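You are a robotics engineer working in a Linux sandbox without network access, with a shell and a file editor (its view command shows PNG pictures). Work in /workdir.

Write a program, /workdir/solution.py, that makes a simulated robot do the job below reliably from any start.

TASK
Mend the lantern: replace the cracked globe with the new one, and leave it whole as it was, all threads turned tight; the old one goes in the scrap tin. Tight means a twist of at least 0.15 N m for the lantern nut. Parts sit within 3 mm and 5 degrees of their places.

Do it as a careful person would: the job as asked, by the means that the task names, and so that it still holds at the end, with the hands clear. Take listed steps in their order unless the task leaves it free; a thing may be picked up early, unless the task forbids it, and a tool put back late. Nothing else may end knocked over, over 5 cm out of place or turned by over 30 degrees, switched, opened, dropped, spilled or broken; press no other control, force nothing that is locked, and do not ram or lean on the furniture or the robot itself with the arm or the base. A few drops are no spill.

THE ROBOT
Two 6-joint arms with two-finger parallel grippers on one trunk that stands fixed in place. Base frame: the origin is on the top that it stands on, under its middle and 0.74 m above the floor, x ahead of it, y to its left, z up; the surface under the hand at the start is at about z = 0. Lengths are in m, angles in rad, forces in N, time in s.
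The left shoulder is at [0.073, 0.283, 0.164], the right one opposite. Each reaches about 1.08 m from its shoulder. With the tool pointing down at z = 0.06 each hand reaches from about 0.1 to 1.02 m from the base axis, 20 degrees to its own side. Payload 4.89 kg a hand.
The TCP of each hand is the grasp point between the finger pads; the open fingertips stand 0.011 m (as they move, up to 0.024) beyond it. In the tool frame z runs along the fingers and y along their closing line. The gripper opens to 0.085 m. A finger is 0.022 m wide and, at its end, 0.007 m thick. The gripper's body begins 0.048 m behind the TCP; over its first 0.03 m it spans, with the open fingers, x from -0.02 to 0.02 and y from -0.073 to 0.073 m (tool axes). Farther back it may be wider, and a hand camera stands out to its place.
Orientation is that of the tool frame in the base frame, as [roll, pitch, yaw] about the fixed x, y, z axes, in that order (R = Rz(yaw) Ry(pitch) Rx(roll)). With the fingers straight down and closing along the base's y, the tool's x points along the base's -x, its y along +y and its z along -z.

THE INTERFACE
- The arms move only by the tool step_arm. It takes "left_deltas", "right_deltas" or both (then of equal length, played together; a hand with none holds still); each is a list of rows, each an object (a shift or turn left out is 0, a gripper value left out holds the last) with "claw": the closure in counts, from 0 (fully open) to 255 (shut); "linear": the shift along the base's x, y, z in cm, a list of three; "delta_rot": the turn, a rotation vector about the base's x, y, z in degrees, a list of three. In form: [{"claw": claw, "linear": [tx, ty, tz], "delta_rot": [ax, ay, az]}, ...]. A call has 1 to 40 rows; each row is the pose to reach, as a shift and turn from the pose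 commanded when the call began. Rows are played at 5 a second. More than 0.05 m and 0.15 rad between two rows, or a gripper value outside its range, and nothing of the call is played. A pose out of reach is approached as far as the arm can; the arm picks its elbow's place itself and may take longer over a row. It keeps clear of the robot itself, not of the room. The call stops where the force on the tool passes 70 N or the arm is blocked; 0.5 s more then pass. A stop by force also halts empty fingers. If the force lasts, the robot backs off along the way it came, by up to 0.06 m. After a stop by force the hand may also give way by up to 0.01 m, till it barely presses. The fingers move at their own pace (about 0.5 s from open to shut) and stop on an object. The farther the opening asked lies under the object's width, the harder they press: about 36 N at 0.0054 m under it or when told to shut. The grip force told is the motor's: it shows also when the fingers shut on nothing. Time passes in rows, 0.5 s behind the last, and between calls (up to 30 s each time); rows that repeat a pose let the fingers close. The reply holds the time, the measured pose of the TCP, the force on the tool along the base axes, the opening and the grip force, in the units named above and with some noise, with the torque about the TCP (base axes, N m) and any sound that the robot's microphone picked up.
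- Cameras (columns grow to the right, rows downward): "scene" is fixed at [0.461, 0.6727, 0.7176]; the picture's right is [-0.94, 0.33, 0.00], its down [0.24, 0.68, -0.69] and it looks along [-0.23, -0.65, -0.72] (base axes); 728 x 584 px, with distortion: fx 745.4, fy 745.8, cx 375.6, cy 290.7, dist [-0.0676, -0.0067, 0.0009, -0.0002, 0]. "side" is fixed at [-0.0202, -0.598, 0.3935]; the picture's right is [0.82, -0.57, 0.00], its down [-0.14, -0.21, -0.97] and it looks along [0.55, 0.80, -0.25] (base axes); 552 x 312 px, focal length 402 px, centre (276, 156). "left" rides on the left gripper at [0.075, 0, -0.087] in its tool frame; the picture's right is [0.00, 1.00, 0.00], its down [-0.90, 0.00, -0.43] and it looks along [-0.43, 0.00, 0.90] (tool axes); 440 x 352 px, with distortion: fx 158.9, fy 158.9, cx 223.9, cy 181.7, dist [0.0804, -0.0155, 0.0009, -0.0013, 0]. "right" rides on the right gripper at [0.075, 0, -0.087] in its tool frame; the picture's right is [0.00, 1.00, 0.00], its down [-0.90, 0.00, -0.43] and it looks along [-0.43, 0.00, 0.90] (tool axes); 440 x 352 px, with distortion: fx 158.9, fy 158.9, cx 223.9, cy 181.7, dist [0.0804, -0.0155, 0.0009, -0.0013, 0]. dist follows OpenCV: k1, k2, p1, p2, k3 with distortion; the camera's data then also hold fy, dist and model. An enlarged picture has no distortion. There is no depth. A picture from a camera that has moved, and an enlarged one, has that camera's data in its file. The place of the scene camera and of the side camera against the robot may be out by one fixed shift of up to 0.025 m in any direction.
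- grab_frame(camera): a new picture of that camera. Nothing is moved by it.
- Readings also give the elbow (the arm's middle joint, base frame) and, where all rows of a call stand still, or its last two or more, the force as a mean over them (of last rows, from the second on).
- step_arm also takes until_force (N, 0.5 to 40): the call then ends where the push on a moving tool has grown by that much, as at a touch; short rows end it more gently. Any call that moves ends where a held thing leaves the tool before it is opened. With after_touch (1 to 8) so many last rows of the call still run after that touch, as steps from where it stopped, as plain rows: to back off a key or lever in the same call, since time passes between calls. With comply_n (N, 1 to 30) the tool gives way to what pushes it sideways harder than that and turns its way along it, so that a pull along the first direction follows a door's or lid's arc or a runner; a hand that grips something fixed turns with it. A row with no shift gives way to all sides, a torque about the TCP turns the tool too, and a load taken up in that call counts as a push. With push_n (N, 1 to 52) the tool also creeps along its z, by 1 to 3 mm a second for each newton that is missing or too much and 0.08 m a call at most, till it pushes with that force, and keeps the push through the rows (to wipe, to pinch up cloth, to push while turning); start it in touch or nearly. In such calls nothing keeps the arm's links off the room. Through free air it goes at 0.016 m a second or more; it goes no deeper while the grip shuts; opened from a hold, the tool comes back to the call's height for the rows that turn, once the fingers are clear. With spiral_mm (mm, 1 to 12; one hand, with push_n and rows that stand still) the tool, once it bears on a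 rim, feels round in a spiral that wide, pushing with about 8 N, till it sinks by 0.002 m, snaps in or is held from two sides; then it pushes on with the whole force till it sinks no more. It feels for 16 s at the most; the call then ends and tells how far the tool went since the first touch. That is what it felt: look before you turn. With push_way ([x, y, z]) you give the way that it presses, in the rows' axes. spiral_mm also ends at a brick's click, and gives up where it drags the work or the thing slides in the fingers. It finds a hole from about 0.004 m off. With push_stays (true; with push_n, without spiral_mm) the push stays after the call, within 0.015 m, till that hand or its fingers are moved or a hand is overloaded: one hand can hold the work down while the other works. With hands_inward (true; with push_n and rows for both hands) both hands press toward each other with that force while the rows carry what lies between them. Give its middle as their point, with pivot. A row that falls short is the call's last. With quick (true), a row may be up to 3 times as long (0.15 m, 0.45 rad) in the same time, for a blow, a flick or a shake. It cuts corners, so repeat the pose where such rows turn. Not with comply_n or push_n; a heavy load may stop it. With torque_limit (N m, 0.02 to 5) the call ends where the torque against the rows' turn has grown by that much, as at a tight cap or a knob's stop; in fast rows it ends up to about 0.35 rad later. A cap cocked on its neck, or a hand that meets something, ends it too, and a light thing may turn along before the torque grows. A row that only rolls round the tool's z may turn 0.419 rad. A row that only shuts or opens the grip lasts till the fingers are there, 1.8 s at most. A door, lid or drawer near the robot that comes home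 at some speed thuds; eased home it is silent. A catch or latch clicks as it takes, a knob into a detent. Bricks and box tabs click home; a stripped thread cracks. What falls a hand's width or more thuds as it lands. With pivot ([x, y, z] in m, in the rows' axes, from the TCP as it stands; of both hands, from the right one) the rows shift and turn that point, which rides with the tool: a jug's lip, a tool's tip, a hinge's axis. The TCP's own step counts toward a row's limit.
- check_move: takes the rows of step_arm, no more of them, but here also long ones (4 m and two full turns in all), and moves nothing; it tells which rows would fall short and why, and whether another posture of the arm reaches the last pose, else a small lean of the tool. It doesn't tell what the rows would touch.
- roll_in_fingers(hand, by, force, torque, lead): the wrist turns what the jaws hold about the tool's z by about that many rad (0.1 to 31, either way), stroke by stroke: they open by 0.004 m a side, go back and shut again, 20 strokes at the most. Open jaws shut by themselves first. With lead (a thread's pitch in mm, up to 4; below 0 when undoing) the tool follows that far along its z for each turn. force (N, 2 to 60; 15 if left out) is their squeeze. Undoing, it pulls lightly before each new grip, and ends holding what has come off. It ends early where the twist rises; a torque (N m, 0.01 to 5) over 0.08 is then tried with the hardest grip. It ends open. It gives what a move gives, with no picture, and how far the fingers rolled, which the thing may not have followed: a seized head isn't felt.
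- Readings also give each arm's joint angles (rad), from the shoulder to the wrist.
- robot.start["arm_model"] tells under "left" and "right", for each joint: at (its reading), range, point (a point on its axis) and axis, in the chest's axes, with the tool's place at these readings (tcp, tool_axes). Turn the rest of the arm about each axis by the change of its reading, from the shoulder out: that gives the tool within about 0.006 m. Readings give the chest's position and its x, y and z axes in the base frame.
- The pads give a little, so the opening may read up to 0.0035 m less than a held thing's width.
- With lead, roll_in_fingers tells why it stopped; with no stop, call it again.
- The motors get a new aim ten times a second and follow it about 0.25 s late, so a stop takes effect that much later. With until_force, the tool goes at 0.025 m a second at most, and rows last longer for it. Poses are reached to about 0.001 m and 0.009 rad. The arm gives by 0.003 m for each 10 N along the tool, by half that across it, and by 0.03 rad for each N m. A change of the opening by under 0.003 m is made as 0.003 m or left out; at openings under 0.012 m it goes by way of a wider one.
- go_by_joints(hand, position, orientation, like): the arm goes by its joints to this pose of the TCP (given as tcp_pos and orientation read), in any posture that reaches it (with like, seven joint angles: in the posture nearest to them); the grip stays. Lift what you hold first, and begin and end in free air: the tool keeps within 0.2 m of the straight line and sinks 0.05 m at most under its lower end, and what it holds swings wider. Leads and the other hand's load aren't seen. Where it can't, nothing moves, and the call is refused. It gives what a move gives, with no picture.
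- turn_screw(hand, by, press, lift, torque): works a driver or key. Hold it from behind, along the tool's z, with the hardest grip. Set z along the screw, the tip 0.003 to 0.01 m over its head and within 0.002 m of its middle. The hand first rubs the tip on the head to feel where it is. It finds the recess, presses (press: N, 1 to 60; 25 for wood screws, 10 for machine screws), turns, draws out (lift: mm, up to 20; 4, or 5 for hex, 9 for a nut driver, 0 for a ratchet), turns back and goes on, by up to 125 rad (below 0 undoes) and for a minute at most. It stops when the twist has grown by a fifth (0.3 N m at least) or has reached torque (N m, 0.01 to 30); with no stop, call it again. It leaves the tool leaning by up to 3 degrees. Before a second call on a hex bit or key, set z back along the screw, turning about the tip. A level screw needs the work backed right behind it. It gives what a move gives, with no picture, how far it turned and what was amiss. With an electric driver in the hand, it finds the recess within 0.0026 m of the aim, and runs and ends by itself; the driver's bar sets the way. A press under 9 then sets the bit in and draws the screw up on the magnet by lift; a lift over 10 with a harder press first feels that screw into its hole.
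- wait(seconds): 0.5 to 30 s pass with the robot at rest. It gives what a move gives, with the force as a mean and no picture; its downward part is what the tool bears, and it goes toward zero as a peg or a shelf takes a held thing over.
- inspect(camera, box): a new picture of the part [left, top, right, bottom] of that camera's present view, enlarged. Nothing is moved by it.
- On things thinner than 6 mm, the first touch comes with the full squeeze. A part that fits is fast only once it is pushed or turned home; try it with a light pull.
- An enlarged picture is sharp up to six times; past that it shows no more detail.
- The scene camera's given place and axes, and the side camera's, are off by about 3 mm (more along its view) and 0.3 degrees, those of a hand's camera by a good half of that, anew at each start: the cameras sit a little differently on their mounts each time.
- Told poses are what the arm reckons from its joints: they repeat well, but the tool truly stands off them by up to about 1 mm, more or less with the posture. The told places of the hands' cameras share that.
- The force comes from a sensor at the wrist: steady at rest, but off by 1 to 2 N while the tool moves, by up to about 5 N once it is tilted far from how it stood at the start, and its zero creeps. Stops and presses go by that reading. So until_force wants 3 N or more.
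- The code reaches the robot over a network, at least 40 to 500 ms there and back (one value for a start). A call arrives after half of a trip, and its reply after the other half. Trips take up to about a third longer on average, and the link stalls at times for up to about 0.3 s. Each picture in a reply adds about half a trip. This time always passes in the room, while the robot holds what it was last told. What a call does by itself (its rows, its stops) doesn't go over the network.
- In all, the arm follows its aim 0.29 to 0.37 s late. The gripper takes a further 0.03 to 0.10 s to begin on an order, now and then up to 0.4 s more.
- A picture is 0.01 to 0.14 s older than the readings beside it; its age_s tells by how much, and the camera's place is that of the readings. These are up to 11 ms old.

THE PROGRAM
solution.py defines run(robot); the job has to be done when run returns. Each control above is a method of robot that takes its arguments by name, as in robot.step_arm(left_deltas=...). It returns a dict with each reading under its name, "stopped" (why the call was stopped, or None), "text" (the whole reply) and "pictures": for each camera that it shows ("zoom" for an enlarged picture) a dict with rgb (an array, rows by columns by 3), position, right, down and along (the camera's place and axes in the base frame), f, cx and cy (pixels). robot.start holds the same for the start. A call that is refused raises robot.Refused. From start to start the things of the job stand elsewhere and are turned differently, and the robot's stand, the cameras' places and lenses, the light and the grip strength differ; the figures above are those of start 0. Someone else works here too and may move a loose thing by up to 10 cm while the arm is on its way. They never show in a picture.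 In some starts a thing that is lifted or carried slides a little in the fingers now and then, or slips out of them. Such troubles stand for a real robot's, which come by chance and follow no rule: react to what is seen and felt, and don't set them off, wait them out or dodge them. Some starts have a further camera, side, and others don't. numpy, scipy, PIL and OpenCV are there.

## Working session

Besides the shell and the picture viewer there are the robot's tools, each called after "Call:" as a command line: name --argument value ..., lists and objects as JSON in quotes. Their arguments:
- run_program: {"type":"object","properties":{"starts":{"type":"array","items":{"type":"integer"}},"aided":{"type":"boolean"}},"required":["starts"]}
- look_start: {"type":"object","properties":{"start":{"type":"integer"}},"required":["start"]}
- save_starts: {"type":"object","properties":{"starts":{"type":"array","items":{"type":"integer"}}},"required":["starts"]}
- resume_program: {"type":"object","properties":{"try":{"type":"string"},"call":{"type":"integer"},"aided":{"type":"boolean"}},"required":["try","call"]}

Start 0 reads:
t: 0.0
left_tcp_pos: [0.5199, 0.33, 0.3827]
left_orientation: [3.142, -0.002, 3.141]
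left_wrist_force: [0.4, 0.0, -0.1]
left_moment: [0.0, 0.06, 0.0]
left_grip_width: 0.0852
left_gripper_force: 0.2
left_joint angles: [-0.096, -0.096, 0.0, 1.571, 1.473, 1.571, -0.096]
left_elbow: [0.0201, 0.409, 0.587]
right_tcp_pos: [0.556, -0.0762, 0.3288]
right_orientation: [3.142, 0.002, -3.141]
right_wrist_force: [-0.4, 0.1, 0.1]
right_moment: [0.0, -0.06, 0.0]
right_grip_width: 0.0852
right_gripper_force: 0.1
right_joint angles: [0.382, 0.229, 0.0, 1.361, 1.592, 1.571, 0.382]
right_elbow: [0.147, -0.378, 0.5779]
chest position: [0.0001, 0.0001, 0.1642]
chest axes: [[1.0, 0.0, 0.0], [0.0, 1.0, 0.0], [0.0, 0.0, 1.0]]
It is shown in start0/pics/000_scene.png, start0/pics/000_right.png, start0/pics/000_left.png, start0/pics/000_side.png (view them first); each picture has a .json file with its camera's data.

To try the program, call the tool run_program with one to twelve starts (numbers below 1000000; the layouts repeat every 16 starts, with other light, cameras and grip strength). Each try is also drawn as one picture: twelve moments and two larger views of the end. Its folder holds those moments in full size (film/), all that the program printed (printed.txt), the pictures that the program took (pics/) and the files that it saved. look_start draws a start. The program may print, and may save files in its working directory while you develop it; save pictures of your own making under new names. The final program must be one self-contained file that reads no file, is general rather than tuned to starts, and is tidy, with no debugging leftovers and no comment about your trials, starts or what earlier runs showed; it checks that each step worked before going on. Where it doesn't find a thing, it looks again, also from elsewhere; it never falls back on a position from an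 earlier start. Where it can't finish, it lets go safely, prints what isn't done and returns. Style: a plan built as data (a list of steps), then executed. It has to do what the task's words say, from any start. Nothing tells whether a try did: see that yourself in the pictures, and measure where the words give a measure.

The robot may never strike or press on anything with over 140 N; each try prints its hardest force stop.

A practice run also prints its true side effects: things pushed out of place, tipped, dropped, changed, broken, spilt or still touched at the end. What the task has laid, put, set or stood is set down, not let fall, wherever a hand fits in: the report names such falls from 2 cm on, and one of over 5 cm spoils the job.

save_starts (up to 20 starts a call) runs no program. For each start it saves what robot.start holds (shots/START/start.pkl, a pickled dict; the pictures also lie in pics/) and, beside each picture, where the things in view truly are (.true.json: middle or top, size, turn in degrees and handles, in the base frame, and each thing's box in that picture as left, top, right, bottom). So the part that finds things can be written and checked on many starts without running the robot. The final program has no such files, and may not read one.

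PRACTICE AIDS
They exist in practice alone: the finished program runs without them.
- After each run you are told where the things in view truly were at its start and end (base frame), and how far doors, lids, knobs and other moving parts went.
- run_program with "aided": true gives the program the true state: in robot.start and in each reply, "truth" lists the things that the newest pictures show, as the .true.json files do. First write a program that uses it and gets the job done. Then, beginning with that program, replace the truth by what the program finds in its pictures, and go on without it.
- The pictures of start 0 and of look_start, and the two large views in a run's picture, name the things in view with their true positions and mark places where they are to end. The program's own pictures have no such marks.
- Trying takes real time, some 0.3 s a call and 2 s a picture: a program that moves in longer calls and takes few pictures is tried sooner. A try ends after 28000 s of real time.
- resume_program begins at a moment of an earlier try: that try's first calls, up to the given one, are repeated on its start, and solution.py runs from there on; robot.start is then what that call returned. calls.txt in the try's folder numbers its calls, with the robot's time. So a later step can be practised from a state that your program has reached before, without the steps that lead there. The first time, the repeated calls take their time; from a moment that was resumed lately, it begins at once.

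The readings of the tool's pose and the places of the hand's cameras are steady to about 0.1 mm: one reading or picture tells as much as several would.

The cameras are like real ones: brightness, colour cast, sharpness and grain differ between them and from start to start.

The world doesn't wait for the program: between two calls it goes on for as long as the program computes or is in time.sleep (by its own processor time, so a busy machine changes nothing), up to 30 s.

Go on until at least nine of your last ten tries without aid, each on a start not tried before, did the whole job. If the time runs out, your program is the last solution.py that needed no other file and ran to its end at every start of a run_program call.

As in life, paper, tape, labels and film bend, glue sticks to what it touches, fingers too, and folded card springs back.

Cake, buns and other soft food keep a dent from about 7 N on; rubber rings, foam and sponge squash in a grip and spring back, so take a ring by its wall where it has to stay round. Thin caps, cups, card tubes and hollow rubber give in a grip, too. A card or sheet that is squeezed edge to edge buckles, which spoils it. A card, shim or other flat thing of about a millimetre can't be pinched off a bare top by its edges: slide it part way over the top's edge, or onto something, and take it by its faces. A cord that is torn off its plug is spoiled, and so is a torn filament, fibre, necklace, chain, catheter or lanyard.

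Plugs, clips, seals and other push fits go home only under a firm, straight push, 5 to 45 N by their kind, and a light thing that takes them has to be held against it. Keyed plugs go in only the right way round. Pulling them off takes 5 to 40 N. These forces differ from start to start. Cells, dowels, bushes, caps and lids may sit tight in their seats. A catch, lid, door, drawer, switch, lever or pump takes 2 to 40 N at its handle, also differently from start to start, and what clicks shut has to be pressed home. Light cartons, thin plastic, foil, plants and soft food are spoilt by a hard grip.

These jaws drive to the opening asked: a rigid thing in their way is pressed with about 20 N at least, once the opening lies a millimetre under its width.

```bash
cd /workdir; ls -laR . | head -60; cat start0/pics/*.json; nproc; free -g; python3 -c "import cv2, numpy, scipy; print(cv2.__version__, numpy.__version__, scipy.__version__)"
```

```text
.:
total 16
drwxr-xr-x  4 agent agent 4096 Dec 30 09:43 .
drwxr-xr-x 22 root  root  4096 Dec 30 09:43 ..
drwxr-xr-x  2 agent agent 4096 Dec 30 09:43 pics
drwxr-xr-x  3 agent agent 4096 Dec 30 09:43 start0

./pics:
total 8
drwxr-xr-x 2 agent agent 4096 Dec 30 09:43 .
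drwxr-xr-x 4 agent agent 4096 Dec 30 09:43 ..

./start0:
total 12
drwxr-xr-x 3 agent agent 4096 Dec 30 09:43 .
drwxr-xr-x 4 agent agent 4096 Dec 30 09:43 ..
drwxr-xr-x 2 agent agent 4096 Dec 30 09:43 pics

./start0/pics:
total 1248
drwxr-xr-x 2 agent agent   4096 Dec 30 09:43 .
drwxr-xr-x 3 agent agent   4096 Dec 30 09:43 ..
-rw-r--r-- 1 agent agent    271 Jan  1  1970 000_left.json
-rw-r--r-- 1 agent agent 207750 Jan  1  1970 000_left.png
-rw-r--r-- 1 agent agent    275 Jan  1  1970 000_right.json
-rw-r--r-- 1 agent agent 209601 Jan  1  1970 000_right.png
-rw-r--r-- 1 agent agent    273 Jan  1  1970 000_scene.json
-rw-r--r-- 1 agent agent 502653 Jan  1  1970 000_scene.png
-rw-r--r-- 1 agent agent    197 Jan  1  1970 000_side.json
-rw-r--r-- 1 agent agent 325901 Jan  1  1970 000_side.png
{"position": [0.4442, 0.3302, 0.47], "right": [-0.001, 1.0, 0.0004], "down": [0.9035, 0.0008, 0.4287], "along": [0.4287, 0.0008, -0.9035], "f": 158.9, "cx": 223.9, "cy": 181.7, "fy": 158.9, "dist": [0.0804, -0.0155, 0.0009, -0.0013, 0], "model": "radial", "age_s": 0.044}{"position": [0.4811, -0.0764, 0.4159], "right": [-0.0009, 1.0, 0.0005], "down": [0.9021, 0.0007, 0.4315], "along": [0.4315, 0.0008, -0.9021], "f": 158.9, "cx": 223.9, "cy": 181.7, "fy": 158.9, "dist": [0.0804, -0.0155, 0.0009, -0.0013, 0], "model": "radial", "age_s": 0.023}{"position": [0.461, 0.6727, 0.7176], "right": [-0.944, 0.33, 0.0], "down": [0.238, 0.6809, -0.6926], "along": [-0.2285, -0.6538, -0.7213], "f": 745.4, "cx": 375.6, "cy": 290.7, "fy": 745.8, "dist": [-0.0676, -0.0067, 0.0009, -0.0002, 0], "model": "radial", "age_s": 0.075}{"position": [-0.0202, -0.598, 0.3935], "right": [0.822, -0.5695, 0.0], "down": [-0.1431, -0.2066, -0.9679], "along": [0.5512, 0.7956, -0.2513], "f": 402.3, "cx": 276.0, "cy": 156.0,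 "age_s": 0.07}2
               total        used        free      shared  buff/cache   available
Mem:               3           0           3           0           0           3
Swap:              0           0           0
4.12.0 2.3.5 1.16.1
```

View /workdir/start0/pics/000_scene.png

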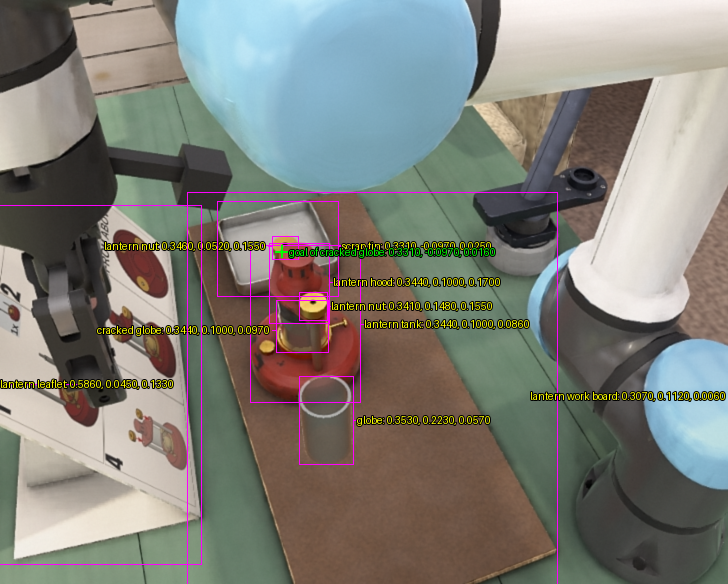

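View /workdir/start0/pics/000_right.png

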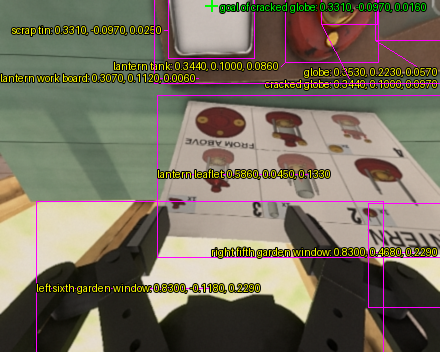

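View /workdir/start0/pics/000_left.png

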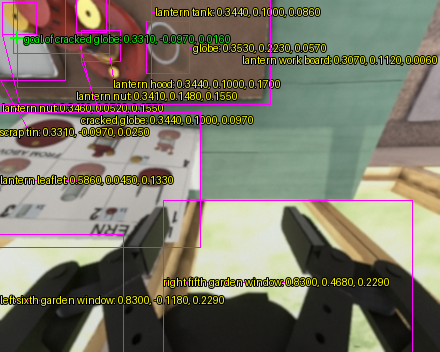

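View /workdir/start0/pics/000_side.png

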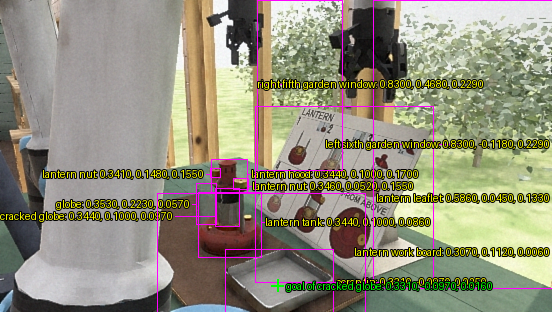

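Call:
save_starts --starts '[0,1,2,3,4,5,6,7,8,9,10,11,12,13,14,15]'

```text
shots/0: start.pkl, pics/000_scene.true.json, pics/000_right.true.json, pics/000_left.true.json, pics/000_side.true.json
shots/1: start.pkl, pics/000_scene.true.json, pics/000_right.true.json, pics/000_left.true.json, pics/000_side.true.json
shots/2: start.pkl, pics/000_scene.true.json, pics/000_right.true.json, pics/000_left.true.json, pics/000_side.true.json
shots/3: start.pkl, pics/000_scene.true.json, pics/000_right.true.json, pics/000_left.true.json, pics/000_side.true.json
shots/4: start.pkl, pics/000_scene.true.json, pics/000_right.true.json, pics/000_left.true.json, pics/000_side.true.json
shots/5: start.pkl, pics/000_scene.true.json, pics/000_right.true.json, pics/000_left.true.json, pics/000_side.true.json
shots/6: start.pkl, pics/000_scene.true.json, pics/000_right.true.json, pics/000_left.true.json, pics/000_side.true.json
shots/7: start.pkl, pics/000_scene.true.json, pics/000_right.true.json, pics/000_left.true.json, pics/000_side.true.json
shots/8: start.pkl, pics/000_scene.true.json, pics/000_right.true.json, pics/000_left.true.json, pics/000_side.true.json
shots/9: start.pkl, pics/000_scene.true.json, pics/000_right.true.json, pics/000_left.true.json, pics/000_side.true.json
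shots/10: start.pkl, pics/000_scene.true.json, pics/000_right.true.json, pics/000_left.true.json, pics/000_side.true.json
shots/11: start.pkl, pics/000_scene.true.json, pics/000_right.true.json, pics/000_left.true.json, pics/000_side.true.json
shots/12: start.pkl, pics/000_scene.true.json, pics/000_right.true.json, pics/000_left.true.json, pics/000_side.true.json
shots/13: start.pkl, pics/000_scene.true.json, pics/000_right.true.json, pics/000_left.true.json, pics/000_side.true.json
shots/14: start.pkl, pics/000_scene.true.json, pics/000_right.true.json, pics/000_left.true.json, pics/000_side.true.json
shots/15: start.pkl, pics/000_scene.true.json, pics/000_right.true.json, pics/000_left.true.json, pics/000_side.true.json
```

```bash
cd /workdir; ls shots/0/pics; cat shots/0/pics/000_scene.true.json; python3 -c "
import pickle,pprint
s=pickle.load(open('shots/0/start.pkl','rb'))
for k,v in s.items():
    if k!='pictures': print(k, v)
    else: print({c:list(p) for c,p in v.items()})
"
```

```text
000_left.json
000_left.png
000_left.true.json
000_right.json
000_right.png
000_right.true.json
000_scene.json
000_scene.png
000_scene.true.json
000_side.json
000_side.png
000_side.true.json
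{"time_s": 0.0, "things": [{"name": "lantern tank", "centre": [0.344, 0.1, 0.086], "size": [0.132, 0.132, 0.148], "yaw": -87.0, "tilt": 0, "foot_top_z": [0.012, 0.16], "box": [250, 245, 360, 402]}, {"name": "globe", "centre": [0.353, 0.223, 0.057], "size": [0.054, 0.054, 0.09], "yaw": -146.0, "tilt": 0, "foot_top_z": [0.012, 0.102], "box": [299, 376, 353, 464]}, {"name": "lantern hood", "centre": [0.344, 0.1, 0.17], "size": [0.12, 0.066, 0.052], "yaw": -87.0, "tilt": 0, "foot_top_z": [0.144, 0.196], "box": [269, 243, 329, 323]}, {"name": "lantern nut", "centre": [0.341, 0.148, 0.155], "size": [0.029, 0.029, 0.016], "yaw": -87.0, "tilt": 0, "foot_top_z": [0.147, 0.163], "box": [299, 292, 327, 320]}, {"name": "lantern nut", "centre": [0.346, 0.052, 0.155], "size": [0.029, 0.029, 0.016], "yaw": -87.0, "tilt": 0, "foot_top_z": [0.147, 0.163], "box": [272, 236, 298, 259]}, {"name": "cracked globe", "centre": [0.344, 0.1, 0.097], "size": [0.054, 0.054, 0.09], "yaw": -87.0, "tilt": 0, "foot_top_z": [0.052, 0.142], "box": [276, 300, 328, 352]}, {"name": "scrap tin", "top": [0.331, -0.097, 0.016], "size": [0.128, 0.128], "yaw": -89.0}, {"name": "lantern leaflet", "centre": [0.586, 0.045, 0.133], "size": [0.42, 0.193, 0.265], "yaw": -94.0, "tilt": 0, "foot_top_z": [0.0, 0.265], "box": [-7, 205, 201, 564]}, {"name": "left sixth garden window", "centre": [0.83, -0.118, 0.229], "handles": [[0.78, -0.355, -0.185]], "moves": "turns", "axis": [0.0, 0.0, 1.0], "pivot": [0.852, 0.138, -0.335], "now": 0.0, "shut_open": [0.0, 70.0]}, {"name": "right fifth garden window", "centre": [0.83, 0.468, 0.229], "handles": [[0.78, 0.705, -0.185]], "moves": "turns", "axis": [0.0, 0.0, -1.0], "pivot": [0.852, 0.212, -0.335], "now": 0.0, "shut_open": [0.0, 70.0]}, {"name": "scrap tin", "centre": [0.331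, -0.097, 0.025], "size": [0.14, 0.14, 0.025], "yaw": -89.0, "tilt": 0, "foot_top_z": [0.012, 0.037], "box": [217, 201, 338, 296]}, {"name": "lantern work board", "centre": [0.307, 0.112, 0.006], "size": [0.62, 0.26, 0.012], "yaw": -89.0, "tilt": 0, "foot_top_z": [0.0, 0.012], "box": [187, 192, 557, 598]}]}stopped None
text t: 0.0
left_tcp_pos: [0.5199, 0.33, 0.3827]
left_orientation: [3.142, -0.002, 3.141]
left_wrist_force: [0.4, 0.0, -0.1]
left_moment: [0.0, 0.06, 0.0]
left_grip_width: 0.0852
left_gripper_force: 0.2
left_joint angles: [-0.096, -0.096, 0.0, 1.571, 1.473, 1.571, -0.096]
left_elbow: [0.0201, 0.409, 0.587]
right_tcp_pos: [0.556, -0.0762, 0.3288]
right_orientation: [3.142, 0.002, -3.141]
right_wrist_force: [-0.4, 0.1, 0.1]
right_moment: [0.0, -0.06, 0.0]
right_grip_width: 0.0852
right_gripper_force: 0.1
right_joint angles: [0.382, 0.229, 0.0, 1.361, 1.592, 1.571, 0.382]
right_elbow: [0.147, -0.378, 0.5779]
chest position: [0.0001, 0.0001, 0.1642]
chest axes: [[1.0, 0.0, 0.0], [0.0, 1.0, 0.0], [0.0, 0.0, 1.0]]
t 0.0
left_tcp_pos [0.5199, 0.33, 0.3827]
left_orientation [3.142, -0.002, 3.141]
left_wrist_force [0.4, 0.0, -0.1]
left_moment [0.0, 0.06, 0.0]
left_grip_width 0.0852
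left_gripper_force 0.2
left_joint angles [-0.096, -0.096, 0.0, 1.571, 1.473, 1.571, -0.096]
left_elbow [0.0201, 0.409, 0.587]
right_tcp_pos [0.556, -0.0762, 0.3288]
right_orientation [3.142, 0.002, -3.141]
right_wrist_force [-0.4, 0.1, 0.1]
right_moment [0.0, -0.06, 0.0]
right_grip_width 0.0852
right_gripper_force 0.1
right_joint angles [0.382, 0.229, 0.0, 1.361, 1.592, 1.571, 0.382]
right_elbow [0.147, -0.378, 0.5779]
chest position [0.0001, 0.0001, 0.1642]
chest axes [[1.0, 0.0, 0.0], [0.0, 1.0, 0.0], [0.0, 0.0, 1.0]]
{'scene': ['position', 'right', 'down', 'along', 'f', 'cx', 'cy', 'fy', 'dist', 'model', 'age_s', 'rgb'], 'right': ['position', 'right', 'down', 'along', 'f', 'cx', 'cy', 'fy', 'dist', 'model', 'age_s', 'rgb'], 'left': ['position', 'right', 'down', 'along', 'f', 'cx', 'cy', 'fy', 'dist', 'model', 'age_s', 'rgb'], 'side': ['position', 'right', 'down', 'along', 'f', 'cx', 'cy', 'age_s', 'rgb']}
arm_model {'left': {'at': [-0.09669, -0.09599, 0.00017, 1.57027, 1.47253, 1.57167, -0.09617], 'range': [[-2.96706, 2.96706], [-1.65806, 1.95477], [0.0, 0.0], [0.03491, 2.86234], [-1.15192, 4.76475], [-2.96706, 2.96706], [-3.05433, 3.05433]], 'point': [[0.06, 0.42, 0.0], [0.0733, 0.2826, 0.0], [0.0733, 0.2826, 0.0], [0.0202, 0.4091, 0.4231], [0.4085, 0.4468, 0.4609], [0.4208, 0.3203, 0.4609], [0.5201, 0.3301, 0.3607]], 'axis': [[0.0, 0.0, -1.0], [-0.0965, 0.9953, 0.0], [0.0, 0.0, 0.0], [-0.0965, 0.9953, 0.0], [0.0965, -0.9953, 0.0], [0.9953, 0.0965, -0.0018], [0.0019, -0.0007, 1.0]], 'slides': [False, False, False, False, False, False, False], 'tcp': [0.5198, 0.3302, 0.2186], 'tool_axes': [[-1.0, -0.0004, 0.0019], [-0.0004, 1.0, 0.0007], [-0.0019, 0.0007, -1.0]]}, 'right': {'at': [0.38223, 0.22811, 0.0, 1.36136, 1.59087, 1.57062, 0.38205], 'range': [[-2.96706, 2.96706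], [-1.65806, 1.95477], [0.0, 0.0], [0.03491, 2.86234], [-1.15192, 4.76475], [-2.96706, 2.96706], [-3.05433, 3.05433]], 'point': [[0.06, -0.42, 0.0], [0.0085, -0.292, 0.0], [0.0085, -0.292, 0.0], [0.1466, -0.3776, 0.414], [0.5102, -0.2314, 0.4067], [0.4629, -0.1136, 0.4067], [0.5558, -0.0762, 0.3068]], 'axis': [[0.0, 0.0, 1.0], [-0.373, 0.9278, 0.0], [0.0, 0.0, 0.0], [-0.373, 0.9278, 0.0], [0.373, -0.9278, 0.0], [-0.9278, -0.373, -0.0014], [0.0013, 0.0007, -1.0]], 'slides': [False, False, False, False, False, False, False], 'tcp': [0.556, -0.0762, 0.1648], 'tool_axes': [[-1.0, -0.0001, -0.0013], [-0.0001, 1.0, 0.0007], [0.0013, 0.0007, -1.0]]}}
```

```bash
cd /workdir; python3 -c "
import cv2, numpy as np, pickle
for g in range(4):
    ims=[]
    for i in range(4*g,4*g+4):
        s=pickle.load(open(f'shots/{i}/start.pkl','rb'))
        im=s['pictures']['scene']['rgb'][:,:,::-1].copy()
        print(i, im.shape, list(s['pictures']), s['pictures']['scene']['position'], s['left_tcp_pos'], s['right_tcp_pos'])
        im=cv2.resize(im,(728,584))
        cv2.putText(im,str(i),(10,40),0,1.2,(0,255,255),2)
        ims.append(im)
    cv2.imwrite(f'pics/sc{g}.png',np.vstack([np.hstack(ims[:2]),np.hstack(ims[2:])]))
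"
```

```text
0 (584, 728, 3) ['scene', 'right', 'left', 'side'] [0.461  0.6727 0.7176] [0.5199, 0.33, 0.3827] [0.556, -0.0762, 0.3288]
1 (584, 728, 3) ['scene', 'right', 'left', 'side'] [ 0.0923 -0.0916  0.9669] [0.5367, 0.2639, 0.3444] [0.4986, -0.2569, 0.3443]
2 (584, 728, 3) ['scene', 'right', 'left', 'side'] [0.5955 0.5094 0.7607] [0.5056, 0.2438, 0.3979] [0.5323, -0.1751, 0.344]
3 (584, 728, 3) ['scene', 'right', 'left', 'side'] [-0.0923 -0.1881  0.8508] [0.4472, 0.5719, 0.3957] [0.4737, 0.0248, 0.3972]
4 (584, 728, 3) ['scene', 'right', 'left', 'side'] [0.0098 0.6456 0.6331] [0.5018, 0.2515, 0.3891] [0.4583, -0.1259, 0.3931]
5 (584, 728, 3) ['scene', 'right', 'left', 'side'] [-0.0609 -0.2975  0.9114] [0.4984, 0.5205, 0.3953] [0.6535, -0.2818, 0.2723]
6 (584, 728, 3) ['scene', 'right', 'left', 'side'] [-0.1041 -1.2935  1.0634] [0.5176, 0.2162, 0.3718] [0.5727, -0.2541, 0.3898]
7 (584, 728, 3) ['scene', 'right', 'left', 'side'] [0.0667 0.6762 0.6859] [0.4296, 0.3609, 0.4025] [0.5598, -0.0409, 0.346]
8 (584, 728, 3) ['scene', 'right', 'left', 'side'] [ 0.3778 -0.5501  0.8222] [0.5755, 0.3064, 0.386] [0.3785, -0.0875, 0.4253]
9 (584, 728, 3) ['scene', 'right', 'left', 'side'] [ 0.6207 -0.4556  0.689 ] [0.4481, 0.3365, 0.3492] [0.4685, -0.0753, 0.4255]
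10 (584, 728, 3) ['scene', 'right', 'left', 'side'] [ 0.2124 -0.6166  0.632 ] [0.617, 0.3994, 0.3434] [0.5507, -0.1073, 0.3351]
11 (584, 728, 3) ['scene', 'right', 'left', 'side'] [0.4588 0.7962 1.0298] [0.4539, 0.1411, 0.4211] [0.4726, -0.3023, 0.426]
12 (584, 728, 3) ['scene', 'right', 'left', 'side'] [-0.1271 -0.5395  1.2245] [0.4827, 0.641, 0.3772] [0.513, -0.2817, 0.3776]
13 (584, 728, 3) ['scene', 'right', 'left', 'side'] [0.0871 0.7814 0.6551] [0.4452, 0.4296, 0.3419] [0.3805, -0.0785, 0.4177]
14 (584, 728, 3) ['scene', 'right', 'left', 'side'] [-0.1307 -0.6737  1.0637] [0.5428, 0.1416, 0.3505] [0.4741, -0.2999, 0.4086]
15 (584, 728, 3) ['scene', 'right', 'left', 'side'] [-0.1552 -0.2361  0.8527] [0.3104, 0.7825, 0.353] [0.388, 0.0093, 0.3787]
```

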